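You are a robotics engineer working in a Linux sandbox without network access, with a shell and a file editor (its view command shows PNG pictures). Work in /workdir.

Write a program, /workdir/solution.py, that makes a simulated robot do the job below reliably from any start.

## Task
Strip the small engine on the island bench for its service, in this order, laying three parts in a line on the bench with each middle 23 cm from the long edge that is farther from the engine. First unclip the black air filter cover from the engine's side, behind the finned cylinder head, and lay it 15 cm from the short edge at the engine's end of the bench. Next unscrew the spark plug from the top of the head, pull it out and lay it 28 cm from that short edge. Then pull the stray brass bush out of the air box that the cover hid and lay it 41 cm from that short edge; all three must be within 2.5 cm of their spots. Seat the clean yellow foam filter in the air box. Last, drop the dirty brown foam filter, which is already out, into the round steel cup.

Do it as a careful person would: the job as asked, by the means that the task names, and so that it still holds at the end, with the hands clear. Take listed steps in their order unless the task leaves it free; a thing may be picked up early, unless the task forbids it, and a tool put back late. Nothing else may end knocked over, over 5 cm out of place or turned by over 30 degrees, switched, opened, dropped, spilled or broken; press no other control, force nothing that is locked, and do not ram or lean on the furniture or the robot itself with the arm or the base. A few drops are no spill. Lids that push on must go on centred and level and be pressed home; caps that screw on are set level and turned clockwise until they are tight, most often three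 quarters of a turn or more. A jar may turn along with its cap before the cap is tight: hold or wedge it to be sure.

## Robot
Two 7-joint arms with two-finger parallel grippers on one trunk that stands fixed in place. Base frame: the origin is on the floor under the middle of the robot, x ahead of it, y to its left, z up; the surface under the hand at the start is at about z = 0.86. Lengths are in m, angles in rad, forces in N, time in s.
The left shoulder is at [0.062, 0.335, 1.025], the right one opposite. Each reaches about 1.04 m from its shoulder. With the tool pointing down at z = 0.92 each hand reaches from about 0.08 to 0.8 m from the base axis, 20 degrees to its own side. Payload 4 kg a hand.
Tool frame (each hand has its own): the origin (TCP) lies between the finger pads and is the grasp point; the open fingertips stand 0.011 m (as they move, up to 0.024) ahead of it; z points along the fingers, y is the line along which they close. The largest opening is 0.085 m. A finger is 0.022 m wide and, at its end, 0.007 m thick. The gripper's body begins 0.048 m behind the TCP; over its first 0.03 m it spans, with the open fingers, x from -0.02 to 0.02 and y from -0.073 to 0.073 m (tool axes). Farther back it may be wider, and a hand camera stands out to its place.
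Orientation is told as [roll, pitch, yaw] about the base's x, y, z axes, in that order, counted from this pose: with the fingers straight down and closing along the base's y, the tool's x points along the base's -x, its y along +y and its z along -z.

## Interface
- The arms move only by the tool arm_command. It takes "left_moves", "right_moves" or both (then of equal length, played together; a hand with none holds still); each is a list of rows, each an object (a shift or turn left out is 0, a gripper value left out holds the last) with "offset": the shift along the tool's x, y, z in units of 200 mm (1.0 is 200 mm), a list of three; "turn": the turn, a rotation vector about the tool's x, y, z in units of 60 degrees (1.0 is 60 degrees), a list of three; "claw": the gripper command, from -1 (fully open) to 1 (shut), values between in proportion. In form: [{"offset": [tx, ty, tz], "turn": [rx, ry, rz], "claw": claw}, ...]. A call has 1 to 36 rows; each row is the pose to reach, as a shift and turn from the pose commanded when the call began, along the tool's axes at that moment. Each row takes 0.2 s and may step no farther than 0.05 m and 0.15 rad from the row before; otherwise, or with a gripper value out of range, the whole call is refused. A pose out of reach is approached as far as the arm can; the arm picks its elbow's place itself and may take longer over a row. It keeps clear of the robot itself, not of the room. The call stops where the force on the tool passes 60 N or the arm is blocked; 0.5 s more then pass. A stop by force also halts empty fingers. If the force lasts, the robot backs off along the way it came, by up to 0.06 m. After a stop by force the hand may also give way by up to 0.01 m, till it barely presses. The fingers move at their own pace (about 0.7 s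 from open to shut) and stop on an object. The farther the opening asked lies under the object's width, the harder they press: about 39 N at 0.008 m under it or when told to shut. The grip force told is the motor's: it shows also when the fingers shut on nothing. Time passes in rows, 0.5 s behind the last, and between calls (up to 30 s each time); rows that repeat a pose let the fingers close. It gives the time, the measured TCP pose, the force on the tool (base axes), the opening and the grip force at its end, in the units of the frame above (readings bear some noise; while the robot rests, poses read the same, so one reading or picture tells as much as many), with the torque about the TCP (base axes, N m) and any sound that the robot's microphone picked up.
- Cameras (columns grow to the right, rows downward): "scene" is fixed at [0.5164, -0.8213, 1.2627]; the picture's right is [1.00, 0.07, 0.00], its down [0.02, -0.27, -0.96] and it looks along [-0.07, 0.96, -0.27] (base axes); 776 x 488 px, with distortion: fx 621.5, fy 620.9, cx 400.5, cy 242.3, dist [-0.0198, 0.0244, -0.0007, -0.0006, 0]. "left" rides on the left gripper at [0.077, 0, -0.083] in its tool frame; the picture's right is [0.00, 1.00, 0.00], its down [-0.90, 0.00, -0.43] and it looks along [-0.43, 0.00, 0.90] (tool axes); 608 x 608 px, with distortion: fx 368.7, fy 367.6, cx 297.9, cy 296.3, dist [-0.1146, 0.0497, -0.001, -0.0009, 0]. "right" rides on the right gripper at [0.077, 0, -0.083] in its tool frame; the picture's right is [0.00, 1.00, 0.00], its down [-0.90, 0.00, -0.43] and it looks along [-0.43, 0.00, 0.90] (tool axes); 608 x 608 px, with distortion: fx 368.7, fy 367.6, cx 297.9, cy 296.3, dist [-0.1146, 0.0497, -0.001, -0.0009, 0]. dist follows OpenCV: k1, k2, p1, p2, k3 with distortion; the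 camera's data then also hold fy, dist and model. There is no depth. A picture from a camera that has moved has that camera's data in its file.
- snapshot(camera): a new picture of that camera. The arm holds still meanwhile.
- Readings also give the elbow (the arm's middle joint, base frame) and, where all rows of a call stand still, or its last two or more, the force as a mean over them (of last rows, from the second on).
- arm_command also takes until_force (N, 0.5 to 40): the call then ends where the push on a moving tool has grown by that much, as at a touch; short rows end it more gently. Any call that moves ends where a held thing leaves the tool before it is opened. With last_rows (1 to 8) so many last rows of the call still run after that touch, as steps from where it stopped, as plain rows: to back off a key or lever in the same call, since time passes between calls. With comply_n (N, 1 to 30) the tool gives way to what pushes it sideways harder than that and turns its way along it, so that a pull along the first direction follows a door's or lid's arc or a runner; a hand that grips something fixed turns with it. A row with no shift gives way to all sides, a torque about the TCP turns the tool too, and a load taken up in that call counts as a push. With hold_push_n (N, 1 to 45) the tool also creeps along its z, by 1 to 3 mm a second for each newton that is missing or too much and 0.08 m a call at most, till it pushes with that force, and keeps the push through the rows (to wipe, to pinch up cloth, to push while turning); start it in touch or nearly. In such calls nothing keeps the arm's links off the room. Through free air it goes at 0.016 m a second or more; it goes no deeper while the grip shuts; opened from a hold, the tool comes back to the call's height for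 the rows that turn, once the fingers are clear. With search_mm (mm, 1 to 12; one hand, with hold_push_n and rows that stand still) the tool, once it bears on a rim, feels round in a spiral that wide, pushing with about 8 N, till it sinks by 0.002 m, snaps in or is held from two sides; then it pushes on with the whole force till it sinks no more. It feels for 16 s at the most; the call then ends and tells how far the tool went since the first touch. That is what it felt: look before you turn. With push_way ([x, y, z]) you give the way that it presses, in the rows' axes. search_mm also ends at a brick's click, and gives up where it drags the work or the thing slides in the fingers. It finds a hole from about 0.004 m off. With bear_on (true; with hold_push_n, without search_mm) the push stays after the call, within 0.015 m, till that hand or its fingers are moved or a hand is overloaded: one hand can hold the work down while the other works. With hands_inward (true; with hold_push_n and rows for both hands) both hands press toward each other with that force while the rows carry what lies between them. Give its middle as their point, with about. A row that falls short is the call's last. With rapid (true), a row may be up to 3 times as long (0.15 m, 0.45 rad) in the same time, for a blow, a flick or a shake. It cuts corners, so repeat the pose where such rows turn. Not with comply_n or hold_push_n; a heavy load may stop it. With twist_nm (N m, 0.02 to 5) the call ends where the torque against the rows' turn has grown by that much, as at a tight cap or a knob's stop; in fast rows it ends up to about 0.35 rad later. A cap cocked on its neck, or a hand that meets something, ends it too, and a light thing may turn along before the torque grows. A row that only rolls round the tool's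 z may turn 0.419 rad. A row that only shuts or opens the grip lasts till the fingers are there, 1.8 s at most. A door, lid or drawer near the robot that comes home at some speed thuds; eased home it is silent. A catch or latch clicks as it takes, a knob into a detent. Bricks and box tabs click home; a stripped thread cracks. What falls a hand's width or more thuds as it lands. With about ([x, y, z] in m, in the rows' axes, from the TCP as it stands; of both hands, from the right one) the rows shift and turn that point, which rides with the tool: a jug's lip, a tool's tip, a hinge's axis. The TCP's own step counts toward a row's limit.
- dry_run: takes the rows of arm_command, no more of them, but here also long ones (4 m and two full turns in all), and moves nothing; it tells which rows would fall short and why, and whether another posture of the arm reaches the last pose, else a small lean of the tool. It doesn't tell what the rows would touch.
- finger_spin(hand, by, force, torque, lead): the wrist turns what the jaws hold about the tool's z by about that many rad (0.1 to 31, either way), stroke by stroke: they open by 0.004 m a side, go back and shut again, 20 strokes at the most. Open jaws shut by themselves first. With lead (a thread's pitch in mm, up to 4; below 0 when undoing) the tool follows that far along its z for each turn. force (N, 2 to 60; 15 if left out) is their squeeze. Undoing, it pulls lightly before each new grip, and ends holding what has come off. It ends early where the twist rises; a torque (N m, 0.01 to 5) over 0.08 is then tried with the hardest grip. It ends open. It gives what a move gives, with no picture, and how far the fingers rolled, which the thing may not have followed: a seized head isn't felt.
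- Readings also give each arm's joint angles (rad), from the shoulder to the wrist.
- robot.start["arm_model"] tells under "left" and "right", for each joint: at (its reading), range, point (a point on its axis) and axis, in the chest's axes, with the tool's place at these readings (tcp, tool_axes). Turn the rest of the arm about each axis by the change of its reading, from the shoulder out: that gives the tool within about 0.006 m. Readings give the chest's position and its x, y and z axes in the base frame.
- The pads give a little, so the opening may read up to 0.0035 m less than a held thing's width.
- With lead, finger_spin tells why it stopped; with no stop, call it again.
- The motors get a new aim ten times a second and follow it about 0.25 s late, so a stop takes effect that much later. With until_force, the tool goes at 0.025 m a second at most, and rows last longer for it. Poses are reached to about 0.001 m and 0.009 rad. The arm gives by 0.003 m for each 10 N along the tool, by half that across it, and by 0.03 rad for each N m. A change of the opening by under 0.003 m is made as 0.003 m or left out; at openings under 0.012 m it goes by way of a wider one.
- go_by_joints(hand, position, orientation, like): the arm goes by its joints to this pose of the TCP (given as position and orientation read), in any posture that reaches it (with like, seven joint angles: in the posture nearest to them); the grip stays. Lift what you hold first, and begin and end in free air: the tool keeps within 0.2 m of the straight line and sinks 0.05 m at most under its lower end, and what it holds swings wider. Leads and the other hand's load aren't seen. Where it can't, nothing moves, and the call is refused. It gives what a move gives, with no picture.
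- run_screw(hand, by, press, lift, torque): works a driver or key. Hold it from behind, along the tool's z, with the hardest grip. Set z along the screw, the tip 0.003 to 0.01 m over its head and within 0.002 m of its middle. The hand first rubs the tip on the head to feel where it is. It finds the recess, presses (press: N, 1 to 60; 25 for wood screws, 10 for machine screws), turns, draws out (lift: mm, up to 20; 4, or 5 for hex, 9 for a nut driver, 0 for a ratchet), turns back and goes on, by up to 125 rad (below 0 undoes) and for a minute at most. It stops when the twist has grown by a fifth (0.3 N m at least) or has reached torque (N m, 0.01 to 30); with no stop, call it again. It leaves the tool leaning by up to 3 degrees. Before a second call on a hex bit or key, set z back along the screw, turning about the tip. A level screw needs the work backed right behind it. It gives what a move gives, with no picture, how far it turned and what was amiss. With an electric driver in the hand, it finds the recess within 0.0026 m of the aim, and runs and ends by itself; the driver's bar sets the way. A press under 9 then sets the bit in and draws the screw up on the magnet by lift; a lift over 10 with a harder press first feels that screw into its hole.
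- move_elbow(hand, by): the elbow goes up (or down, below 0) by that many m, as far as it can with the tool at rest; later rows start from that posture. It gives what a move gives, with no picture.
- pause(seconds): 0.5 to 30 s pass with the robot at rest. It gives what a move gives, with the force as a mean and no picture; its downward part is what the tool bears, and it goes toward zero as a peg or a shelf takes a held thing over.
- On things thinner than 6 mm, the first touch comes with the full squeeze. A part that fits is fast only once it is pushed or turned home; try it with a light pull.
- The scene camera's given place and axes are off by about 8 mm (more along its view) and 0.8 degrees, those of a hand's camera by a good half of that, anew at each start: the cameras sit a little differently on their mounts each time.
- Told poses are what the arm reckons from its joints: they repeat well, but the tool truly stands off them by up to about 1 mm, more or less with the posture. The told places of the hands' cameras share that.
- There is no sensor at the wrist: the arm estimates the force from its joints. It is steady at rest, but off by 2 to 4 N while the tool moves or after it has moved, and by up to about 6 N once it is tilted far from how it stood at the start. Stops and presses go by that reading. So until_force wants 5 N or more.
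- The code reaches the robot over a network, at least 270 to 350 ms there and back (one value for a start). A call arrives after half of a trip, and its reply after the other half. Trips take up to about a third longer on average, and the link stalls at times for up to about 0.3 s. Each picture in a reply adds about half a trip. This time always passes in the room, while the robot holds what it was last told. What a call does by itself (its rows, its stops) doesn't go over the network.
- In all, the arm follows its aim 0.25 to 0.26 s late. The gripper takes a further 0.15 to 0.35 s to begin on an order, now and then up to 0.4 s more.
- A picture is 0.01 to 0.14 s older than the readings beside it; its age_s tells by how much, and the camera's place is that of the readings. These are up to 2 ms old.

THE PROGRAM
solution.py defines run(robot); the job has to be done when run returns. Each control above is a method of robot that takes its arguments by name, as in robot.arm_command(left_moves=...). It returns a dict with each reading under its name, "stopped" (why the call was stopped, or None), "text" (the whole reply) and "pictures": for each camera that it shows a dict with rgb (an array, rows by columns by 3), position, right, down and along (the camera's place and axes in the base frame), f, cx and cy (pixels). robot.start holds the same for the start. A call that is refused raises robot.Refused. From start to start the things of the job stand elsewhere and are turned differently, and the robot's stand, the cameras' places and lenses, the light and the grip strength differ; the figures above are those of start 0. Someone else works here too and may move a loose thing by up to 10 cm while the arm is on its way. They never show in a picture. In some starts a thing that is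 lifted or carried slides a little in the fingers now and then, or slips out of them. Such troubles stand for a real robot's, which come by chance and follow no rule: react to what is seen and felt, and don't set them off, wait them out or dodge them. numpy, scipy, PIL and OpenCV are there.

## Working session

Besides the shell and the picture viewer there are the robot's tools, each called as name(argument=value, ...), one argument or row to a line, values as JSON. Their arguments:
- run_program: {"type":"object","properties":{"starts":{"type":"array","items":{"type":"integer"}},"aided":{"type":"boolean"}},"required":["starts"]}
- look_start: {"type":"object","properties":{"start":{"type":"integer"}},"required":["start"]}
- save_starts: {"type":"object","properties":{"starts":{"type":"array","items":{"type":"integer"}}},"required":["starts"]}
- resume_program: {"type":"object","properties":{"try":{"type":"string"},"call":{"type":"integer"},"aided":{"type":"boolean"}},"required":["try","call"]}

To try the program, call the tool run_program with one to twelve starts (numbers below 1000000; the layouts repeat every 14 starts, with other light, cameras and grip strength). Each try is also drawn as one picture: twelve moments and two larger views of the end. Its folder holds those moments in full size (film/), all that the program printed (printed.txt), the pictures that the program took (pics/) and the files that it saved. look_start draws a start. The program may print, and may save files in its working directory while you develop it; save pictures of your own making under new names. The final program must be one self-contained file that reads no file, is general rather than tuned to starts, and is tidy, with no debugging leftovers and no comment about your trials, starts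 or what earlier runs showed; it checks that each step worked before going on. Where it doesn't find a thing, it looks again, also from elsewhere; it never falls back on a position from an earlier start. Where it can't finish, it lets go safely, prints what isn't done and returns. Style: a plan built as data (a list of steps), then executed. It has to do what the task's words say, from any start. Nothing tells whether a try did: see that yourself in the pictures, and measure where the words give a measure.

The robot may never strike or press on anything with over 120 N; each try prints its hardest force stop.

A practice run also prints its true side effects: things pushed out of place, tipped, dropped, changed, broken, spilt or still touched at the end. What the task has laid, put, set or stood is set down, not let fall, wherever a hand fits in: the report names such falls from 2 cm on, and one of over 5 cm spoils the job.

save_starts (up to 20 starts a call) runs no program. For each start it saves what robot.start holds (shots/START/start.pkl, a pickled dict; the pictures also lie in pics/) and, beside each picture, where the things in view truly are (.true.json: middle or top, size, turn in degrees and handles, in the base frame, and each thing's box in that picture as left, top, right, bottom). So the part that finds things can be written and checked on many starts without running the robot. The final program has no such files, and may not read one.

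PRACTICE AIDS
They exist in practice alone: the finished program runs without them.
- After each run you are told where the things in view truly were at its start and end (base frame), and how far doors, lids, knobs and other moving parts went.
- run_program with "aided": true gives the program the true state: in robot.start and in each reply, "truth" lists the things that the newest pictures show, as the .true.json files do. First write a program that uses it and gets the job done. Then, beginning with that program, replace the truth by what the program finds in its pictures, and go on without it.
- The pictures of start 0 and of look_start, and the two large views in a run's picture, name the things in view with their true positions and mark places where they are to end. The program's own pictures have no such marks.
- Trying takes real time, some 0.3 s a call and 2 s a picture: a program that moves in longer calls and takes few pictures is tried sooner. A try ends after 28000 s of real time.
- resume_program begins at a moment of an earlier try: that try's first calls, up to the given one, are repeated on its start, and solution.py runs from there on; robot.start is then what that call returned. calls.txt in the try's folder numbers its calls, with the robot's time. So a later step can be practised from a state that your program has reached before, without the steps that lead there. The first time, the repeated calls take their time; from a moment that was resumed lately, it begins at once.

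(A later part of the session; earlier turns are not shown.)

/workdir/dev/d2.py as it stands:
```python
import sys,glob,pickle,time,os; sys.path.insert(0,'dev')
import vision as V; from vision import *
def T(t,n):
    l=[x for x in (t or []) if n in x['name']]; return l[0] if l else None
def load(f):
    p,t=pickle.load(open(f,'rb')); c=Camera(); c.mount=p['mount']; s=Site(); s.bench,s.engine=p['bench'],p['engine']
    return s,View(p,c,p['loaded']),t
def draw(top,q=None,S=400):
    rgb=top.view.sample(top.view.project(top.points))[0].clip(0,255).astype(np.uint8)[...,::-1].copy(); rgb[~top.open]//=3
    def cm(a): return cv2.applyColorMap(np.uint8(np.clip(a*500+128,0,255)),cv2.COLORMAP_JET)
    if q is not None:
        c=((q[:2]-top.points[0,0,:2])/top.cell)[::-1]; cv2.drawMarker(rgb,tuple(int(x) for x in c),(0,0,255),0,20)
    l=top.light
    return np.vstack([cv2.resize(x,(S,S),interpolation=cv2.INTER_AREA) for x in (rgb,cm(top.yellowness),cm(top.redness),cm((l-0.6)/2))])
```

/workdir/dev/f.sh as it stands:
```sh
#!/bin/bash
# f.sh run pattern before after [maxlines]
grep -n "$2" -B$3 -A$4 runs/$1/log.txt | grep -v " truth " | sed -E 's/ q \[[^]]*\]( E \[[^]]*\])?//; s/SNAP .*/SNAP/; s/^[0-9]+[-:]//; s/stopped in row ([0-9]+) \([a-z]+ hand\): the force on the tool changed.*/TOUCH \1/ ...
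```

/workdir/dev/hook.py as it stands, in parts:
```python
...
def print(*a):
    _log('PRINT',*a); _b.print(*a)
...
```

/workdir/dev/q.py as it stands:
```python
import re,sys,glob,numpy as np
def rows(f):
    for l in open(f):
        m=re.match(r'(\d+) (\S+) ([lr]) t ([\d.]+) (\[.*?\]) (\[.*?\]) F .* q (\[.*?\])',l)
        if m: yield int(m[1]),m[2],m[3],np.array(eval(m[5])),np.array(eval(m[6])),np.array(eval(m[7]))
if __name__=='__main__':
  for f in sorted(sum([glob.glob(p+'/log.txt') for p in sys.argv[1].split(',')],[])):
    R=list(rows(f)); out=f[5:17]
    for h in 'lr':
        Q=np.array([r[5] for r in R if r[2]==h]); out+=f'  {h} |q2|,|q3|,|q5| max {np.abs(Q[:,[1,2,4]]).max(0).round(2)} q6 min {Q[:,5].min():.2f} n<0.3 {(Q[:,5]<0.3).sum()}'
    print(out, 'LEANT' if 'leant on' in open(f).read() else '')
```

run_program(
  starts=[127,128,129,130,131,132,133,134,135,136],
  aided=true,
)

```text
start 127: the program ran to its end; ended at 313 s after 160 calls; force stops 0; side effects: none; picture: runs/014_start127/film.png
truly, at the start (base frame, m): air filter cover middle [0.58, 0.405, 1.036], turned 0.0 degrees; island bench top top [1.05, 0.17, 0.86], turned 0.0 degrees; sooty spark plug middle [0.47, 0.37, 1.067], turned 0.0 degrees; new foam air filter middle [0.37, 0.15, 0.872]; engine air box top [0.58, 0.405, 0.989], turned 0.0 degrees; dirty foam air filter middle [0.77, -0.1, 0.872]; steel parts cup middle [0.659, -0.179, 0.885], turned 74.0 degrees; back left head bolt middle [0.426, 0.414, 1.051], turned to 240.0 degrees (shut 0.0, open 240.0); back right head bolt middle [0.514, 0.414, 1.051], turned to 240.0 degrees (shut 0.0, open 240.0); front left head bolt middle [0.426, 0.326, 1.051], turned to 150.0 degrees (shut 0.0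, open 240.0); engine flywheel middle [0.378, 0.37, 0.937], turned to 0.0 degrees (shut 0.0, open 360.0); front right head bolt middle [0.514, 0.326, 1.051], turned to 150.0 degrees (shut 0.0, open 240.0)
truly, at the end (base frame, m): air filter cover middle [0.4, 0.001, 0.876], turned 0.0 degrees; island bench top top [1.05, 0.17, 0.86], turned 0.0 degrees; sooty spark plug middle [0.524, 0.003, 0.87], turned 178.0 degrees; bronze bush middle [0.659, 0.001, 0.866], turned 143.0 degrees; new foam air filter middle [0.579, 0.404, 1.001]; engine air box top [0.58, 0.405, 0.989], turned 0.0 degrees; dirty foam air filter middle [0.662, -0.178, 0.875]; steel parts cup middle [0.659, -0.179, 0.885], turned 74.0 degrees; back left head bolt middle [0.426, 0.414, 1.051], turned to 240.0 degrees (shut 0.0, open 240.0); front left head bolt middle [0.426, 0.326, 1.051], turned to 150.0 degrees (shut 0.0, open 240.0); back right head bolt middle [0.514, 0.414, 1.051], turned to 240.0 degrees (shut 0.0, open 240.0); front right head bolt middle [0.514, 0.326, 1.051], turned to 150.0 degrees (shut 0.0, open 240.0); engine flywheel middle [0.378, 0.37, 0.937], turned to 0.0 degrees (shut 0.0, open 360.0); oil filler cap middle [0.558, 0.315, 0.991], turned 0.0 degrees; hex nut middle [0.29, 0.305, 0.868], turned 180.0 degrees; nut bin middle [0.29, 0.27, 0.88], turned 180.0 degrees
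truly, parts that move: back left head bolt turns from 0 (shut) to 240 (open) degrees: 240 at the start, 240 to 240 on the way, 240 at the end; back right head bolt turns from 0 (shut) to 240 (open) degrees: 240 at the start, 240 to 240 on the way, 240 at the end; front left head bolt turns from 0 (shut) to 240 (open) degrees: 150 at the start, 150 to 150 on the way, 150 at the end; engine flywheel turns from 0 (shut) to 360 (open) degrees: 0 at the start, 0 to 0 on the way, 0 at the end; front right head bolt turns from 0 (shut) to 240 (open) degrees: 150 at the start, 150 to 150 on the way, 150 at the end; front left wheel nut turns from 0 (shut) to 240 (open) degrees: 150 at the start, 150 to 150 on the way, 150 at the end; back left wheel nut turns from 0 (shut) to 240 (open) degrees: 240 at the start, 240 to 240 on the way, 240 at the end; grease gun lever turns from 0 (shut) to 14 (open) degrees: -0 at the start, -0 to -0 on the way, -0 at the end
The job is done.

start 128: the program ran to its end; ended at 317 s after 158 calls; force stops 0; side effects: none; picture: runs/014_start128/film.png
truly, at the start (base frame, m): air filter cover middle [0.63, 0.355, 1.036], turned 0.0 degrees; island bench top top [1.1, 0.12, 0.86], turned 0.0 degrees; sooty spark plug middle [0.52, 0.32, 1.067], turned 0.0 degrees; new foam air filter middle [0.42, 0.1, 0.872]; engine air box top [0.63, 0.355, 0.989], turned 0.0 degrees; dirty foam air filter middle [0.82, -0.15, 0.872]; steel parts cup middle [0.44, -0.175, 0.885], turned 78.0 degrees; back left head bolt middle [0.476, 0.364, 1.051], turned to 240.0 degrees (shut 0.0, open 240.0); back right head bolt middle [0.564, 0.364, 1.051], turned to 240.0 degrees (shut 0.0, open 240.0); front left head bolt middle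 [0.476, 0.276, 1.051], turned to 150.0 degrees (shut 0.0, open 240.0)
truly, at the end (base frame, m): air filter cover middle [0.45, -0.051, 0.876], turned 0.0 degrees; sooty spark plug middle [0.587, -0.048, 0.87], turned -4.0 degrees; bronze bush middle [0.71, -0.051, 0.866], turned 148.0 degrees; new foam air filter middle [0.629, 0.356, 1.001]; engine air box top [0.63, 0.355, 0.989], turned 0.0 degrees; dirty foam air filter middle [0.442, -0.175, 0.875]; steel parts cup middle [0.441, -0.175, 0.885], turned 78.0 degrees; back left head bolt middle [0.476, 0.364, 1.051], turned to 240.0 degrees (shut 0.0, open 240.0); front left head bolt middle [0.476, 0.276, 1.051], turned to 150.0 degrees (shut 0.0, open 240.0); back right head bolt middle [0.564, 0.364, 1.051], turned to 240.0 degrees (shut 0.0, open 240.0); engine flywheel middle [0.428, 0.32, 0.937], turned to 0.0 degrees (shut 0.0, open 360.0); front right head bolt middle [0.564, 0.276, 1.051], turned to 150.0 degrees (shut 0.0, open 240.0); oil filler cap middle [0.608, 0.265, 0.991], turned 0.0 degrees; hex nut middle [0.34, 0.255, 0.868], turned 180.0 degrees; nut bin middle [0.34, 0.22, 0.88], turned 180.0 degrees
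truly, parts that move: back left head bolt turns from 0 (shut) to 240 (open) degrees: 240 at the start, 240 to 240 on the way, 240 at the end; back right head bolt turns from 0 (shut) to 240 (open) degrees: 240 at the start, 240 to 240 on the way, 240 at the end; front left head bolt turns from 0 (shut) to 240 (open) degrees: 150 at the start, 150 to 150 on the way, 150 at the end; engine flywheel turns from 0 (shut) to 360 (open) degrees: 0 at the start, 0 to 0 on the way, 0 at the end; front right head bolt turns from 0 (shut) to 240 (open) degrees: 150 at the start, 150 to 150 on the way, 150 at the end; front left wheel nut turns from 0 (shut) to 240 (open) degrees: 150 at the start, 150 to 150 on the way, 150 at the end; back left wheel nut turns from 0 (shut) to 240 (open) degrees: 240 at the start, 240 to 240 on the way, 240 at the end; front right wheel nut turns from 0 (shut) to 240 (open) degrees: 240 at the start, 240 to 240 on the way, 240 at the end
The job is done.

start 129: the program ran to its end; ended at 327 s after 159 calls; force stops 0; side effects: none; picture: runs/014_start129/film.png
truly, at the start (base frame, m): air filter cover middle [0.53, 0.305, 1.036], turned 0.0 degrees; island bench top top [1.0, 0.07, 0.86], turned 0.0 degrees; sooty spark plug middle [0.42, 0.27, 1.067], turned 0.0 degrees; new foam air filter middle [0.32, 0.05, 0.872]; engine air box top [0.53, 0.305, 0.989], turned 0.0 degrees; dirty foam air filter middle [0.72, -0.2, 0.872]; steel parts cup middle [0.378, -0.23, 0.885], turned -115.0 degrees; front left head bolt middle [0.376, 0.226, 1.051], turned to 150.0 degrees (shut 0.0, open 240.0); front right head bolt middle [0.464, 0.226, 1.051], turned to 150.0 degrees (shut 0.0, open 240.0); back left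 head bolt middle [0.376, 0.314, 1.051], turned to 240.0 degrees (shut 0.0, open 240.0); back right head bolt middle [0.464, 0.314, 1.051], turned to 240.0 degrees (shut 0.0, open 240.0); oil filler cap middle [0.508, 0.215, 0.991], turned 0.0 degrees; engine flywheel middle [0.328, 0.27, 0.937], turned to 0.0 degrees (shut 0.0, open 360.0); nut bin middle [0.24, 0.17, 0.88], turned -180.0 degrees; hex nut middle [0.24, 0.139, 0.868], turned -140.0 degrees; hex nut middle [0.24, 0.172, 0.868], turned -160.0 degrees
truly, at the end (base frame, m): air filter cover middle [0.349, -0.1, 0.876], turned 0.0 degrees; sooty spark plug middle [0.483, -0.098, 0.87], turned -11.0 degrees; bronze bush middle [0.609, -0.099, 0.866], turned 146.0 degrees; new foam air filter middle [0.526, 0.305, 1.001]; engine air box top [0.53, 0.305, 0.989], turned 0.0 degrees; dirty foam air filter middle [0.377, -0.228, 0.875]; steel parts cup middle [0.378, -0.23, 0.885], turned -115.0 degrees; back left head bolt middle [0.376, 0.314, 1.051], turned to 240.0 degrees (shut 0.0, open 240.0); back right head bolt middle [0.464, 0.314, 1.051], turned to 240.0 degrees (shut 0.0, open 240.0); front left head bolt middle [0.376, 0.226, 1.051], turned to 150.0 degrees (shut 0.0, open 240.0); front right head bolt middle [0.464, 0.226, 1.051], turned to 150.0 degrees (shut 0.0, open 240.0); engine flywheel middle [0.328, 0.27, 0.937], turned to 0.0 degrees (shut 0.0, open 360.0); oil filler cap middle [0.508, 0.215, 0.991], turned 0.0 degrees; hex nut middle [0.24, 0.205, 0.868], turned -180.0 degrees
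truly, parts that move: front left head bolt turns from 0 (shut) to 240 (open) degrees: 150 at the start, 150 to 150 on the way, 150 at the end; front right head bolt turns from 0 (shut) to 240 (open) degrees: 150 at the start, 150 to 150 on the way, 150 at the end; back left head bolt turns from 0 (shut) to 240 (open) degrees: 240 at the start, 240 to 240 on the way, 240 at the end; back right head bolt turns from 0 (shut) to 240 (open) degrees: 240 at the start, 240 to 240 on the way, 240 at the end; engine flywheel turns from 0 (shut) to 360 (open) degrees: 0 at the start, 0 to 0 on the way, 0 at the end; front left wheel nut turns from 0 (shut) to 240 (open) degrees: 150 at the start, 150 to 150 on the way, 150 at the end; back left wheel nut turns from 0 (shut) to 240 (open) degrees: 240 at the start, 240 to 240 on the way, 240 at the end; front right wheel nut turns from 0 (shut) to 240 (open) degrees: 240 at the start, 240 to 240 on the way, 240 at the end
The job is done.

start 130: the program ran to its end; ended at 298 s after 158 calls; force stops 0; side effects: none; picture: runs/014_start130/film.png
truly, at the start (base frame, m): air filter cover middle [0.53, 0.355, 1.036], turned 0.0 degrees; island bench top top [1.0, 0.12, 0.86], turned 0.0 degrees; sooty spark plug middle [0.42, 0.32, 1.067], turned 0.0 degrees; new foam air filter middle [0.32, 0.1, 0.872]; engine air box top [0.53, 0.355, 0.989], turned 0.0 degrees; dirty foam air filter middle [0.72, -0.15, 0.872]; steel parts cup middle [0.437, -0.22, 0.885], turned 146.0 degrees; front left head bolt middle [0.376, 0.276, 1.051], turned to 150.0 degrees (shut 0.0, open 240.0); front right head bolt middle [0.464, 0.276, 1.051], turned to 150.0 degrees (shut 0.0, open 240.0); back left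 head bolt middle [0.376, 0.364, 1.051], turned to 240.0 degrees (shut 0.0, open 240.0); back right head bolt middle [0.464, 0.364, 1.051], turned to 240.0 degrees (shut 0.0, open 240.0); oil filler cap middle [0.508, 0.265, 0.991], turned 0.0 degrees; engine flywheel middle [0.328, 0.32, 0.937], turned to 0.0 degrees (shut 0.0, open 360.0); nut bin middle [0.24, 0.22, 0.88], turned -180.0 degrees; hex nut middle [0.24, 0.189, 0.868], turned -140.0 degrees; hex nut middle [0.24, 0.222, 0.868], turned -160.0 degrees
truly, at the end (base frame, m): air filter cover middle [0.351, -0.051, 0.876], turned 0.0 degrees; sooty spark plug middle [0.475, -0.047, 0.87], turned 170.0 degrees; bronze bush middle [0.61, -0.05, 0.866], turned 142.0 degrees; new foam air filter middle [0.529, 0.356, 1.001]; engine air box top [0.53, 0.355, 0.989], turned 0.0 degrees; dirty foam air filter middle [0.436, -0.221, 0.875]; steel parts cup middle [0.437, -0.22, 0.885], turned 146.0 degrees; back left head bolt middle [0.376, 0.364, 1.051], turned to 240.0 degrees (shut 0.0, open 240.0); back right head bolt middle [0.464, 0.364, 1.051], turned to 240.0 degrees (shut 0.0, open 240.0); front left head bolt middle [0.376, 0.276, 1.051], turned to 150.0 degrees (shut 0.0, open 240.0); front right head bolt middle [0.464, 0.276, 1.051], turned to 150.0 degrees (shut 0.0, open 240.0); engine flywheel middle [0.328, 0.32, 0.937], turned to 0.0 degrees (shut 0.0, open 360.0); oil filler cap middle [0.508, 0.265, 0.991], turned 0.0 degrees; hex nut middle [0.24, 0.255, 0.868], turned -180.0 degrees; nut bin middle [0.24, 0.22, 0.88], turned -180.0 degrees
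truly, parts that move: front left head bolt turns from 0 (shut) to 240 (open) degrees: 150 at the start, 150 to 150 on the way, 150 at the end; front right head bolt turns from 0 (shut) to 240 (open) degrees: 150 at the start, 150 to 150 on the way, 150 at the end; back left head bolt turns from 0 (shut) to 240 (open) degrees: 240 at the start, 240 to 240 on the way, 240 at the end; back right head bolt turns from 0 (shut) to 240 (open) degrees: 240 at the start, 240 to 240 on the way, 240 at the end; engine flywheel turns from 0 (shut) to 360 (open) degrees: 0 at the start, 0 to 0 on the way, 0 at the end; front left wheel nut turns from 0 (shut) to 240 (open) degrees: 150 at the start, 150 to 150 on the way, 150 at the end; back left wheel nut turns from 0 (shut) to 240 (open) degrees: 240 at the start, 240 to 240 on the way, 240 at the end; front right wheel nut turns from 0 (shut) to 240 (open) degrees: 240 at the start, 240 to 240 on the way, 240 at the end
The job is done.

start 131: the program ran to its end; ended at 304 s after 158 calls; force stops 0; side effects: none; picture: runs/014_start131/film.png
truly, at the start (base frame, m): air filter cover middle [0.63, 0.355, 1.036], turned 0.0 degrees; island bench top top [1.1, 0.12, 0.86], turned 0.0 degrees; sooty spark plug middle [0.52, 0.32, 1.067], turned 0.0 degrees; new foam air filter middle [0.42, 0.1, 0.872]; engine air box top [0.63, 0.355, 0.989], turned 0.0 degrees; dirty foam air filter middle [0.82, -0.15, 0.872]; steel parts cup middle [0.447, -0.206, 0.885], turned -162.0 degrees; back left head bolt middle [0.476, 0.364, 1.051], turned to 240.0 degrees (shut 0.0, open 240.0); front left head bolt middle [0.476, 0.276, 1.051], turned to 150.0 degrees (shut 0.0, open 240.0); front right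 head bolt middle [0.564, 0.276, 1.051], turned to 150.0 degrees (shut 0.0, open 240.0); back right head bolt middle [0.564, 0.364, 1.051], turned to 240.0 degrees (shut 0.0, open 240.0)
truly, at the end (base frame, m): air filter cover middle [0.45, -0.05, 0.876], turned -1.0 degrees; sooty spark plug middle [0.586, -0.049, 0.87], turned -4.0 degrees; bronze bush middle [0.71, -0.051, 0.866], turned 148.0 degrees; new foam air filter middle [0.63, 0.354, 1.001]; engine air box top [0.63, 0.355, 0.989], turned 0.0 degrees; dirty foam air filter middle [0.457, -0.201, 0.895]; steel parts cup middle [0.449, -0.205, 0.885], turned -163.0 degrees; back left head bolt middle [0.476, 0.364, 1.051], turned to 240.0 degrees (shut 0.0, open 240.0); front left head bolt middle [0.476, 0.276, 1.051], turned to 150.0 degrees (shut 0.0, open 240.0); back right head bolt middle [0.564, 0.364, 1.051], turned to 240.0 degrees (shut 0.0, open 240.0); engine flywheel middle [0.428, 0.32, 0.937], turned to 0.0 degrees (shut 0.0, open 360.0); front right head bolt middle [0.564, 0.276, 1.051], turned to 150.0 degrees (shut 0.0, open 240.0); oil filler cap middle [0.608, 0.265, 0.991], turned 0.0 degrees; hex nut middle [0.34, 0.255, 0.868], turned 180.0 degrees; nut bin middle [0.34, 0.22, 0.88], turned 180.0 degrees
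truly, parts that move: back left head bolt turns from 0 (shut) to 240 (open) degrees: 240 at the start, 240 to 240 on the way, 240 at the end; front left head bolt turns from 0 (shut) to 240 (open) degrees: 150 at the start, 150 to 150 on the way, 150 at the end; front right head bolt turns from 0 (shut) to 240 (open) degrees: 150 at the start, 150 to 150 on the way, 150 at the end; back right head bolt turns from 0 (shut) to 240 (open) degrees: 240 at the start, 240 to 240 on the way, 240 at the end; engine flywheel turns from 0 (shut) to 360 (open) degrees: 0 at the start, 0 to 0 on the way, 0 at the end; front left wheel nut turns from 0 (shut) to 240 (open) degrees: 150 at the start, 150 to 150 on the way, 150 at the end; back left wheel nut turns from 0 (shut) to 240 (open) degrees: 240 at the start, 240 to 240 on the way, 240 at the end; front right wheel nut turns from 0 (shut) to 240 (open) degrees: 240 at the start, 240 to 240 on the way, 240 at the end
The job is done.

start 132: the program ran to its end; ended at 314 s after 159 calls; force stops 0; side effects: none; picture: runs/014_start132/film.png
truly, at the start (base frame, m): air filter cover middle [0.53, 0.305, 1.036], turned 0.0 degrees; island bench top top [1.0, 0.07, 0.86], turned 0.0 degrees; sooty spark plug middle [0.42, 0.27, 1.067], turned 0.0 degrees; new foam air filter middle [0.32, 0.05, 0.872]; engine air box top [0.53, 0.305, 0.989], turned 0.0 degrees; dirty foam air filter middle [0.72, -0.2, 0.872]; steel parts cup middle [0.571, -0.218, 0.885], turned 96.0 degrees; front left head bolt middle [0.376, 0.226, 1.051], turned to 150.0 degrees (shut 0.0, open 240.0); back left head bolt middle [0.376, 0.314, 1.051], turned to 240.0 degrees (shut 0.0, open 240.0); front right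 head bolt middle [0.464, 0.226, 1.051], turned to 150.0 degrees (shut 0.0, open 240.0); back right head bolt middle [0.464, 0.314, 1.051], turned to 240.0 degrees (shut 0.0, open 240.0); oil filler cap middle [0.508, 0.215, 0.991], turned 0.0 degrees; engine flywheel middle [0.328, 0.27, 0.937], turned to 0.0 degrees (shut 0.0, open 360.0); nut bin middle [0.24, 0.17, 0.88], turned 180.0 degrees; hex nut middle [0.24, 0.172, 0.868], turned -160.0 degrees; hex nut middle [0.24, 0.205, 0.868], turned 180.0 degrees
truly, at the end (base frame, m): air filter cover middle [0.35, -0.1, 0.876], turned 0.0 degrees; sooty spark plug middle [0.484, -0.101, 0.87], turned -15.0 degrees; bronze bush middle [0.61, -0.101, 0.866], turned 145.0 degrees; new foam air filter middle [0.532, 0.304, 1.001]; engine air box top [0.53, 0.305, 0.989], turned 0.0 degrees; dirty foam air filter middle [0.572, -0.217, 0.875]; steel parts cup middle [0.571, -0.218, 0.885], turned 96.0 degrees; back left head bolt middle [0.376, 0.314, 1.051], turned to 240.0 degrees (shut 0.0, open 240.0); back right head bolt middle [0.464, 0.314, 1.051], turned to 240.0 degrees (shut 0.0, open 240.0); front left head bolt middle [0.376, 0.226, 1.051], turned to 150.0 degrees (shut 0.0, open 240.0); front right head bolt middle [0.464, 0.226, 1.051], turned to 150.0 degrees (shut 0.0, open 240.0); engine flywheel middle [0.328, 0.27, 0.937], turned to 0.0 degrees (shut 0.0, open 360.0); oil filler cap middle [0.508, 0.215, 0.991], turned 0.0 degrees; hex nut middle [0.24, 0.205, 0.868], turned 180.0 degrees
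truly, parts that move: front left head bolt turns from 0 (shut) to 240 (open) degrees: 150 at the start, 150 to 150 on the way, 150 at the end; back left head bolt turns from 0 (shut) to 240 (open) degrees: 240 at the start, 240 to 240 on the way, 240 at the end; front right head bolt turns from 0 (shut) to 240 (open) degrees: 150 at the start, 150 to 150 on the way, 150 at the end; back right head bolt turns from 0 (shut) to 240 (open) degrees: 240 at the start, 240 to 240 on the way, 240 at the end; engine flywheel turns from 0 (shut) to 360 (open) degrees: 0 at the start, 0 to 0 on the way, 0 at the end; front left wheel nut turns from 0 (shut) to 240 (open) degrees: 150 at the start, 150 to 150 on the way, 150 at the end; back left wheel nut turns from 0 (shut) to 240 (open) degrees: 240 at the start, 240 to 240 on the way, 240 at the end; front right wheel nut turns from 0 (shut) to 240 (open) degrees: 240 at the start, 240 to 240 on the way, 240 at the end
The job is done.

start 133: the program ran to its end; ended at 79 s after 38 calls; force stops 0; side effects: air cover is still touched; picture: runs/014_start133/film.png
truly, at the start (base frame, m): air filter cover middle [0.53, 0.355, 1.036], turned 0.0 degrees; island bench top top [1.0, 0.12, 0.86], turned 0.0 degrees; sooty spark plug middle [0.42, 0.32, 1.067], turned 0.0 degrees; new foam air filter middle [0.32, 0.1, 0.872]; engine air box top [0.53, 0.355, 0.989], turned 0.0 degrees; dirty foam air filter middle [0.72, -0.15, 0.872]; steel parts cup middle [0.537, -0.198, 0.885], turned -5.0 degrees; front left head bolt middle [0.376, 0.276, 1.051], turned to 150.0 degrees (shut 0.0, open 240.0); back left head bolt middle [0.376, 0.364, 1.051], turned to 240.0 degrees (shut 0.0, open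 240.0); front right head bolt middle [0.464, 0.276, 1.051], turned to 150.0 degrees (shut 0.0, open 240.0); back right head bolt middle [0.464, 0.364, 1.051], turned to 240.0 degrees (shut 0.0, open 240.0); engine flywheel middle [0.328, 0.32, 0.937], turned to 0.0 degrees (shut 0.0, open 360.0); oil filler cap middle [0.508, 0.265, 0.991], turned 0.0 degrees; nut bin middle [0.24, 0.22, 0.88], turned 180.0 degrees; hex nut middle [0.24, 0.222, 0.868], turned -160.0 degrees; hex nut middle [0.24, 0.189, 0.868], turned -140.0 degrees
truly, at the end (base frame, m): air filter cover middle [0.388, 0.017, 0.951], turned 1.0 degrees; sooty spark plug middle [0.42, 0.32, 1.067], turned 0.0 degrees; new foam air filter middle [0.32, 0.1, 0.872]; engine air box top [0.53, 0.355, 0.989], turned 0.0 degrees; dirty foam air filter middle [0.72, -0.15, 0.872]; steel parts cup middle [0.537, -0.198, 0.885], turned -5.0 degrees; combination wrench middle [0.571, 0.09, 0.864], turned 0.0 degrees; hex nut middle [0.24, 0.189, 0.868], turned -140.0 degrees; combination wrench middle [0.579, 0.145, 0.865], turned 180.0 degrees; nut bin middle [0.24, 0.22, 0.88], turned 180.0 degrees; front left head bolt middle [0.376, 0.276, 1.051], turned to 150.0 degrees (shut 0.0, open 240.0); hex nut middle [0.24, 0.222, 0.868], turned -160.0 degrees; oil filler cap middle [0.508, 0.265, 0.991], turned 0.0 degrees; front right head bolt middle [0.464, 0.276, 1.051], turned to 150.0 degrees (shut 0.0, open 240.0); hex nut middle [0.24, 0.255, 0.868], turned 180.0 degrees; engine flywheel middle [0.328, 0.32, 0.937], turned to 0.0 degrees (shut 0.0, open 360.0)
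truly, parts that move: front left head bolt turns from 0 (shut) to 240 (open) degrees: 150 at the start, 150 to 150 on the way, 150 at the end; back left head bolt turns from 0 (shut) to 240 (open) degrees: 240 at the start, 240 to 240 on the way, 240 at the end; front right head bolt turns from 0 (shut) to 240 (open) degrees: 150 at the start, 150 to 150 on the way, 150 at the end; back right head bolt turns from 0 (shut) to 240 (open) degrees: 240 at the start, 240 to 240 on the way, 240 at the end; engine flywheel turns from 0 (shut) to 360 (open) degrees: 0 at the start, 0 to 0 on the way, 0 at the end; front left wheel nut turns from 0 (shut) to 240 (open) degrees: 150 at the start, 150 to 150 on the way, 150 at the end; back left wheel nut turns from 0 (shut) to 240 (open) degrees: 240 at the start, 240 to 240 on the way, 240 at the end; front right wheel nut turns from 0 (shut) to 240 (open) degrees: 240 at the start, 240 to 240 on the way, 240 at the end
unclip the air filter cover and lay it on its spot: the left arm did not arrive: out of reach
unclip the air filter cover and lay it on its spot: the left arm did not arrive: out of reach
unclip the air filter cover and lay it on its spot: the left arm did not arrive: out of reach
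unclip the air filter cover and lay it on its spot: the left arm did not arrive: out of reach
unclip the air filter cover and lay it on its spot: the left arm did not arrive: out of reach
unclip the air filter cover and lay it on its spot: the left arm did not arrive: out of reach
clear the hands: the left arm did not arrive: out of reach
clear the hands: the left arm did not arrive: out of reach
clear the hands: the left arm did not arrive: out of reach
clear the hands: the left arm did not arrive: out of reach
clear the hands: the left arm did not arrive: out of reach
clear the hands: the left arm did not arrive: out of reach
Not done: unclip the air filter cover and lay it on its spot; unscrew the spark plug and lay it on its spot; pull out the brass bush and lay it on its spot; seat the clean filter in the air box; drop the dirty filter into the steel cup

start 134: the program ran to its end; ended at 314 s after 160 calls; force stops 0; side effects: none; picture: runs/014_start134/film.png
truly, at the start (base frame, m): air filter cover middle [0.53, 0.305, 1.036], turned 0.0 degrees; island bench top top [1.0, 0.07, 0.86], turned 0.0 degrees; sooty spark plug middle [0.42, 0.27, 1.067], turned 0.0 degrees; new foam air filter middle [0.32, 0.05, 0.872]; engine air box top [0.53, 0.305, 0.989], turned 0.0 degrees; dirty foam air filter middle [0.72, -0.2, 0.872]; steel parts cup middle [0.396, -0.255, 0.885], turned 103.0 degrees; front left head bolt middle [0.376, 0.226, 1.051], turned to 150.0 degrees (shut 0.0, open 240.0); back left head bolt middle [0.376, 0.314, 1.051], turned to 240.0 degrees (shut 0.0, open 240.0); front right head bolt middle [0.464, 0.226, 1.051], turned to 150.0 degrees (shut 0.0, open 240.0); back right head bolt middle [0.464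, 0.314, 1.051], turned to 240.0 degrees (shut 0.0, open 240.0); oil filler cap middle [0.508, 0.215, 0.991], turned 0.0 degrees; engine flywheel middle [0.328, 0.27, 0.937], turned to 0.0 degrees (shut 0.0, open 360.0); nut bin middle [0.24, 0.17, 0.88], turned 180.0 degrees; hex nut middle [0.24, 0.172, 0.868], turned -160.0 degrees; hex nut middle [0.24, 0.205, 0.868], turned 180.0 degrees
truly, at the end (base frame, m): air filter cover middle [0.351, -0.098, 0.876], turned 0.0 degrees; island bench top top [1.0, 0.07, 0.86], turned 0.0 degrees; sooty spark plug middle [0.477, -0.095, 0.87], turned 168.0 degrees; bronze bush middle [0.611, -0.098, 0.866], turned 146.0 degrees; new foam air filter middle [0.528, 0.304, 1.001]; engine air box top [0.53, 0.305, 0.989], turned 0.0 degrees; dirty foam air filter middle [0.393, -0.254, 0.875]; steel parts cup middle [0.396, -0.255, 0.885], turned 103.0 degrees; back left head bolt middle [0.376, 0.314, 1.051], turned to 240.0 degrees (shut 0.0, open 240.0); back right head bolt middle [0.464, 0.314, 1.051], turned to 240.0 degrees (shut 0.0, open 240.0); front left head bolt middle [0.376, 0.226, 1.051], turned to 150.0 degrees (shut 0.0, open 240.0); front right head bolt middle [0.464, 0.226, 1.051], turned to 150.0 degrees (shut 0.0, open 240.0); engine flywheel middle [0.328, 0.27, 0.937], turned to 0.0 degrees (shut 0.0, open 360.0); oil filler cap middle [0.508, 0.215, 0.991], turned 0.0 degrees; hex nut middle [0.24, 0.205, 0.868], turned 180.0 degrees
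truly, parts that move: front left head bolt turns from 0 (shut) to 240 (open) degrees: 150 at the start, 150 to 150 on the way, 150 at the end; back left head bolt turns from 0 (shut) to 240 (open) degrees: 240 at the start, 240 to 240 on the way, 240 at the end; front right head bolt turns from 0 (shut) to 240 (open) degrees: 150 at the start, 150 to 150 on the way, 150 at the end; back right head bolt turns from 0 (shut) to 240 (open) degrees: 240 at the start, 240 to 240 on the way, 240 at the end; engine flywheel turns from 0 (shut) to 360 (open) degrees: 0 at the start, 0 to 0 on the way, 0 at the end; front left wheel nut turns from 0 (shut) to 240 (open) degrees: 150 at the start, 150 to 150 on the way, 150 at the end; back left wheel nut turns from 0 (shut) to 240 (open) degrees: 240 at the start, 240 to 240 on the way, 240 at the end; grease gun lever turns from 0 (shut) to 14 (open) degrees: -0 at the start, -0 to -0 on the way, -0 at the end
The job is done.

start 135: the program ran to its end; ended at 310 s after 159 calls; force stops 0; side effects: none; picture: runs/014_start135/film.png
truly, at the start (base frame, m): air filter cover middle [0.58, 0.405, 1.036], turned 0.0 degrees; island bench top top [1.05, 0.17, 0.86], turned 0.0 degrees; sooty spark plug middle [0.47, 0.37, 1.067], turned 0.0 degrees; new foam air filter middle [0.37, 0.15, 0.872]; engine air box top [0.58, 0.405, 0.989], turned 0.0 degrees; dirty foam air filter middle [0.77, -0.1, 0.872]; steel parts cup middle [0.619, -0.176, 0.885], turned -81.0 degrees; front left head bolt middle [0.426, 0.326, 1.051], turned to 150.0 degrees (shut 0.0, open 240.0); front right head bolt middle [0.514, 0.326, 1.051], turned to 150.0 degrees (shut 0.0, open 240.0); back left head bolt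 middle [0.426, 0.414, 1.051], turned to 240.0 degrees (shut 0.0, open 240.0); back right head bolt middle [0.514, 0.414, 1.051], turned to 240.0 degrees (shut 0.0, open 240.0); engine flywheel middle [0.378, 0.37, 0.937], turned to 0.0 degrees (shut 0.0, open 360.0); oil filler cap middle [0.558, 0.315, 0.991], turned 0.0 degrees; nut bin middle [0.29, 0.27, 0.88], turned 180.0 degrees; hex nut middle [0.29, 0.239, 0.868], turned -140.0 degrees; hex nut middle [0.29, 0.272, 0.868], turned -160.0 degrees
truly, at the end (base frame, m): air filter cover middle [0.401, 0.0, 0.876], turned 0.0 degrees; island bench top top [1.05, 0.17, 0.86], turned 0.0 degrees; sooty spark plug middle [0.538, 0.004, 0.87], turned -3.0 degrees; bronze bush middle [0.661, 0.002, 0.866], turned 143.0 degrees; new foam air filter middle [0.583, 0.404, 1.001]; engine air box top [0.58, 0.405, 0.989], turned 0.0 degrees; dirty foam air filter middle [0.62, -0.178, 0.875]; steel parts cup middle [0.62, -0.176, 0.885], turned -81.0 degrees; back left head bolt middle [0.426, 0.414, 1.051], turned to 240.0 degrees (shut 0.0, open 240.0); front left head bolt middle [0.426, 0.326, 1.051], turned to 150.0 degrees (shut 0.0, open 240.0); back right head bolt middle [0.514, 0.414, 1.051], turned to 240.0 degrees (shut 0.0, open 240.0); front right head bolt middle [0.514, 0.326, 1.051], turned to 150.0 degrees (shut 0.0, open 240.0); engine flywheel middle [0.378, 0.37, 0.937], turned to 0.0 degrees (shut 0.0, open 360.0); oil filler cap middle [0.558, 0.315, 0.991], turned 0.0 degrees; hex nut middle [0.29, 0.305, 0.868], turned 180.0 degrees; nut bin middle [0.29, 0.27, 0.88], turned 180.0 degrees
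truly, parts that move: front left head bolt turns from 0 (shut) to 240 (open) degrees: 150 at the start, 150 to 150 on the way, 150 at the end; front right head bolt turns from 0 (shut) to 240 (open) degrees: 150 at the start, 150 to 150 on the way, 150 at the end; back left head bolt turns from 0 (shut) to 240 (open) degrees: 240 at the start, 240 to 240 on the way, 240 at the end; back right head bolt turns from 0 (shut) to 240 (open) degrees: 240 at the start, 240 to 240 on the way, 240 at the end; engine flywheel turns from 0 (shut) to 360 (open) degrees: 0 at the start, 0 to 0 on the way, 0 at the end; front left wheel nut turns from 0 (shut) to 240 (open) degrees: 150 at the start, 150 to 150 on the way, 150 at the end; back left wheel nut turns from 0 (shut) to 240 (open) degrees: 240 at the start, 240 to 240 on the way, 240 at the end; grease gun lever turns from 0 (shut) to 14 (open) degrees: -0 at the start, -0 to -0 on the way, -0 at the end
The job is done.

start 136: the program ran to its end; ended at 342 s after 179 calls; force stops 0; side effects: none; picture: runs/014_start136/film.png
truly, at the start (base frame, m): air filter cover middle [0.53, 0.355, 1.036], turned 0.0 degrees; island bench top top [1.0, 0.12, 0.86], turned 0.0 degrees; sooty spark plug middle [0.42, 0.32, 1.067], turned 0.0 degrees; new foam air filter middle [0.32, 0.1, 0.872]; engine air box top [0.53, 0.355, 0.989], turned 0.0 degrees; dirty foam air filter middle [0.72, -0.15, 0.872]; steel parts cup middle [0.335, -0.174, 0.885], turned -125.0 degrees; back left head bolt middle [0.376, 0.364, 1.051], turned to 240.0 degrees (shut 0.0, open 240.0); back right head bolt middle [0.464, 0.364, 1.051], turned to 240.0 degrees (shut 0.0, open 240.0); front left head bolt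 middle [0.376, 0.276, 1.051], turned to 150.0 degrees (shut 0.0, open 240.0); front right head bolt middle [0.464, 0.276, 1.051], turned to 150.0 degrees (shut 0.0, open 240.0); engine flywheel middle [0.328, 0.32, 0.937], turned to 0.0 degrees (shut 0.0, open 360.0)
truly, at the end (base frame, m): air filter cover middle [0.351, -0.051, 0.876], turned 0.0 degrees; sooty spark plug middle [0.487, -0.055, 0.87], turned -18.0 degrees; bronze bush middle [0.611, -0.05, 0.866], turned 142.0 degrees; new foam air filter middle [0.529, 0.355, 1.001]; engine air box top [0.53, 0.355, 0.989], turned 0.0 degrees; dirty foam air filter middle [0.335, -0.174, 0.875]; steel parts cup middle [0.335, -0.174, 0.885], turned -125.0 degrees; back left head bolt middle [0.376, 0.364, 1.051], turned to 240.0 degrees (shut 0.0, open 240.0); back right head bolt middle [0.464, 0.364, 1.051], turned to 240.0 degrees (shut 0.0, open 240.0); front left head bolt middle [0.376, 0.276, 1.051], turned to 150.0 degrees (shut 0.0, open 240.0); front right head bolt middle [0.464, 0.276, 1.051], turned to 150.0 degrees (shut 0.0, open 240.0); engine flywheel middle [0.328, 0.32, 0.937], turned to 0.0 degrees (shut 0.0, open 360.0); oil filler cap middle [0.508, 0.265, 0.991], turned 0.0 degrees; hex nut middle [0.24, 0.255, 0.868], turned 180.0 degrees; nut bin middle [0.24, 0.22, 0.88], turned 180.0 degrees; hex nut middle [0.24, 0.222, 0.868], turned -160.0 degrees
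truly, parts that move: back left head bolt turns from 0 (shut) to 240 (open) degrees: 240 at the start, 240 to 240 on the way, 240 at the end; back right head bolt turns from 0 (shut) to 240 (open) degrees: 240 at the start, 240 to 240 on the way, 240 at the end; front left head bolt turns from 0 (shut) to 240 (open) degrees: 150 at the start, 150 to 150 on the way, 150 at the end; front right head bolt turns from 0 (shut) to 240 (open) degrees: 150 at the start, 150 to 150 on the way, 150 at the end; engine flywheel turns from 0 (shut) to 360 (open) degrees: 0 at the start, 0 to 0 on the way, 0 at the end; front left wheel nut turns from 0 (shut) to 240 (open) degrees: 150 at the start, 150 to 150 on the way, 150 at the end; back left wheel nut turns from 0 (shut) to 240 (open) degrees: 240 at the start, 240 to 240 on the way, 240 at the end; front right wheel nut turns from 0 (shut) to 240 (open) degrees: 240 at the start, 240 to 240 on the way, 240 at the end
unscrew the spark plug and lay it on its spot: the spark plug slipped out of the fingers
unscrew the spark plug and lay it on its spot: the spark plug slipped out of the fingers
The job is done.
```

```bash
cd /workdir && awk '($1+0>=22 && $1+0<=30)' runs/014_start133/log.txt | grep -v " truth " | cut -c1-420; python3 dev/q.py 'runs/014*' | cut -c1-75; dev/f.sh 014_start131 "discard_filter/travel" 3 6 12 170; grep "SNAP" runs/014_start131/log.txt | grep -n "discard\|in_cup" | sed -E "s/SNAP.*\('dirty/dirty/" | cut -c1-170
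```

```text
22 strip/unclip_cover/take/grip l t 55.1 [0.53, 0.3552, 1.1288] [-0.002, -0.002, -3.138] F [-1.2, -0.2, 0.9] gap 0.04 0.1 q [2.477, -0.536, 2.053, 1.138, 0.475, 1.719, -0.288] E [0.234, 0.4479, 1.3899]  
23 strip/unclip_cover/take/move l t 56.1 [0.5299, 0.3546, 1.0994] [-0.002, -0.002, 3.136] F [-1.7, 0.2, 1.2] gap 0.04 0.1 q [2.461, -0.534, 2.077, 1.234, 0.463, 1.625, -0.286] E [0.2321, 0.4499, 1.3901]  
24 strip/unclip_cover/take/lower/move l t 58.6 [0.5298, 0.3546, 1.059] [-0.002, -0.002, 3.136] F [-1.5, -1.3, 1.2] gap 0.04 0.0 q [2.435, -0.555, 2.072, 1.353, 0.483, 1.51, -0.319] E [0.2351, 0.46, 1.3851]  
25 strip/unclip_cover/take/seize/grip l t 60.4 [0.5296, 0.3556, 1.059] [-0.003, -0.002, -3.137] F [-1.4, 0.8, 1.8] gap 0.012 37.8 q [2.435, -0.555, 2.073, 1.353, 0.482, 1.51, -0.326] E [0.2341, 0.4598, 1.386]  
26 strip/unclip_cover/rise/move l t 62.2 [0.5299, 0.3537, 1.0816] [-0.002, -0.002, -3.138] F [-1.9, -1.4, 0.5] gap 0.012 37.6 q [2.443, -0.546, 2.061, 1.29, 0.476, 1.574, -0.318] E [0.2331, 0.4561, 1.3869]  ['heard: pop']
27 strip/set_down/travel/move l t 66.8 [0.3858, 0.0295, 0.9753] [0.003, 0.0, 3.138] F [-2.8, -0.5, 1.4] gap 0.012 37.9 q [3.06, -0.864, 1.602, 1.646, 0.867, 1.496, -1.52] E [0.376, 0.3441, 1.303]  ['left hand out of reach, approached as far as the arm can: row 17 (row 17: joint 1 at its end (1 is at the shoulder); short by 0.004 m and 0.0 rad)']
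28 strip/set_down/travel/move l t 67.9 [0.3853, 0.0289, 0.9744] [0.005, 0.002, 3.14] F [-2.1, 0.3, 1.6] gap 0.012 37.6 q [3.061, -0.895, 1.564, 1.649, 0.899, 1.522, -1.555] E [0.3841, 0.3442, 1.2932]  ['left hand out of reach, approached as far as the arm can: row 1 (row 1: joint 1 at its end (1 is at the shoulder); short by 0.021 m and 0.0 rad)']
29 strip/set_down/travel/move l t 69.0 [0.3846, 0.0272, 0.9746] [0.005, 0.002, 3.141] F [-1.7, -0.1, 1.3] gap 0.012 38.2 q [3.063, -0.876, 1.588, 1.648, 0.88, 1.503, -1.541] E [0.3789, 0.3432, 1.2989]  ['left hand out of reach, approached as far as the arm can: row 1 (row 1: joint 1 at its end (1 is at the shoulder); short by 0.021 m and 0.0 rad)']
30 strip/set_down/travel/move l t 70.0 [0.3841, 0.0262, 0.9732] [0.014, 0.005, 3.142] F [-2.2, 0.2, -0.3] gap 0.012 38.7 q [3.058, -0.84, 1.632, 1.658, 0.848, 1.454, -1.513] E [0.3691, 0.3441, 1.3102]  ['left hand out of reach, approached as far as the arm can: row 1 (row 1: joint 1 at its end (1 is at the shoulder); short by 0.02 m and 0.0 rad)']
014_start127  l |q2|,|q3|,|q5| max [0.83 0.61 0.79] q6 min 0.70 n<0.3 0  r 
014_start128  l |q2|,|q3|,|q5| max [0.99 0.78 0.87] q6 min 0.77 n<0.3 0  r 
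014_start129  l |q2|,|q3|,|q5| max [0.87 0.76 0.7 ] q6 min 0.77 n<0.3 0  r 
014_start130  l |q2|,|q3|,|q5| max [0.82 0.78 0.8 ] q6 min 0.79 n<0.3 0  r 
014_start131  l |q2|,|q3|,|q5| max [0.98 0.68 0.83] q6 min 0.78 n<0.3 0  r 
014_start132  l |q2|,|q3|,|q5| max [0.87 0.58 0.7 ] q6 min 0.79 n<0.3 0  r 
014_start133  l |q2|,|q3|,|q5| max [0.9  2.18 0.9 ] q6 min 1.43 n<0.3 0  r 
014_start134  l |q2|,|q3|,|q5| max [0.88 0.56 0.7 ] q6 min 0.79 n<0.3 0  r 
014_start135  l |q2|,|q3|,|q5| max [0.86 0.98 0.83] q6 min 0.82 n<0.3 0  r 
014_start136  l |q2|,|q3|,|q5| max [0.8  0.83 0.75] q6 min 0.78 n<0.3 0  r 
136 discard_filter/locate_cup/locate/move r [0.3744, -0.2299, 1.0571] [-0.003, 0.157, -2.812] F [1.3, 1.4, -0.3] gap 0.0467 1.8  
137 discard_filter/locate_cup/locate/look_at/look SNAP
138 discard_filter/travel/move r [0.4503, -0.2049, 0.9639] [0.002, 0.293, -2.812] F [0.5, 0.0, 1.4] gap 0.0467 2.3  
139 _run_module_as_main/discard_filter/look SNAP
140 discard_filter/move r [0.4504, -0.2036, 0.9306] [0.003, 0.304, -2.811] F [2.6, 1.2, 4.2] gap 0.0472 2.5  
141 discard_filter/release/grip r [0.4503, -0.2037, 0.9305] [0.004, 0.304, -2.821] F [2.9, 1.5, 3.0] gap 0.072 0.0  
142 discard_filter/rise/move r [0.4497, -0.204, 0.99] [0.004, 0.304, -2.821] F [0.8, 1.9, -0.2] gap 0.072 0.0  
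143 filter_is_in_cup/locate_cup/locate/move r [0.3762, -0.2282, 1.0574] [-0.003, 0.15, -2.815] F [0.8, 1.7, -0.3] gap 0.072 0.0  
17:124 discard_filter/filter_is_in_cup/locate_cup/locate/look_at/look dirty foa', [0.82, -0.15, 0.872], None), ('steel par', [0.447, -0.206, 0.885], 0)]
18:126 discard_filter/filter_is_in_cup/locate_cup/locate/look_at/look dirty foa', [0.82, -0.15, 0.872], None), ('steel par', [0.447, -0.206, 0.885], 0)]
19:128 discard_filter/fetch_filter/fetch/locate/look_at/look dirty foa', [0.82, -0.15, 0.872], None), ('steel par', [0.447, -0.206, 0.885], 0)]
20:130 discard_filter/fetch_filter/fetch/look dirty foa', [0.82, -0.15, 0.872], None), ('steel par', [0.447, -0.206, 0.885], 0)]
21:135 discard_filter/fetch_filter/look dirty foa', [0.82, -0.149, 0.872], None), ('steel par', [0.447, -0.206, 0.885], 0)]
22:137 discard_filter/locate_cup/locate/look_at/look dirty foa', [0.379, -0.228, 1.029], None), ('steel par', [0.447, -0.206, 0.885], 0)]
23:139 _run_module_as_main/discard_filter/look dirty foa', [0.457, -0.201, 0.937], None), ('steel par', [0.447, -0.206, 0.885], 0)]
24:145 filter_is_in_cup/locate_cup/locate/look_at/look dirty foa', [0.457, -0.201, 0.895], None), ('steel par', [0.449, -0.205, 0.885], 0)]
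29:157 _run_module_as_main/filter_is_in_cup/locate_cup/locate/look_at/look dirty foa', [0.457, -0.201, 0.895], None), ('steel par', [0.449, -0.205, 0.885], 0)]
```

```bash
cd /workdir && python3 - <<'E'
import sys; sys.path.insert(0,'dev')
from d2 import *
row=[]
for f in sorted(glob.glob('runs/014_start131/*_r.pkl')):
    p,t=pickle.load(open(f,'rb'))
    if p['loaded'] or 'in_cup' in p['who'] and len(row)>2: row.append(cv2.resize(np.array(p['rgb'])[...,::-1],(300,300),interpolation=cv2.INTER_AREA)); print(f,p['who'])
cv2.imwrite('z.png',np.hstack(row[:5]))
E
```

```text
runs/014_start131/135_r.pkl discard_filter/fetch_filter/look
runs/014_start131/137_r.pkl discard_filter/locate_cup/locate/look_at/look
runs/014_start131/139_r.pkl _run_module_as_main/discard_filter/look
runs/014_start131/145_r.pkl filter_is_in_cup/locate_cup/locate/look_at/look
runs/014_start131/157_r.pkl _run_module_as_main/filter_is_in_cup/locate_cup/locate/look_at/look
```

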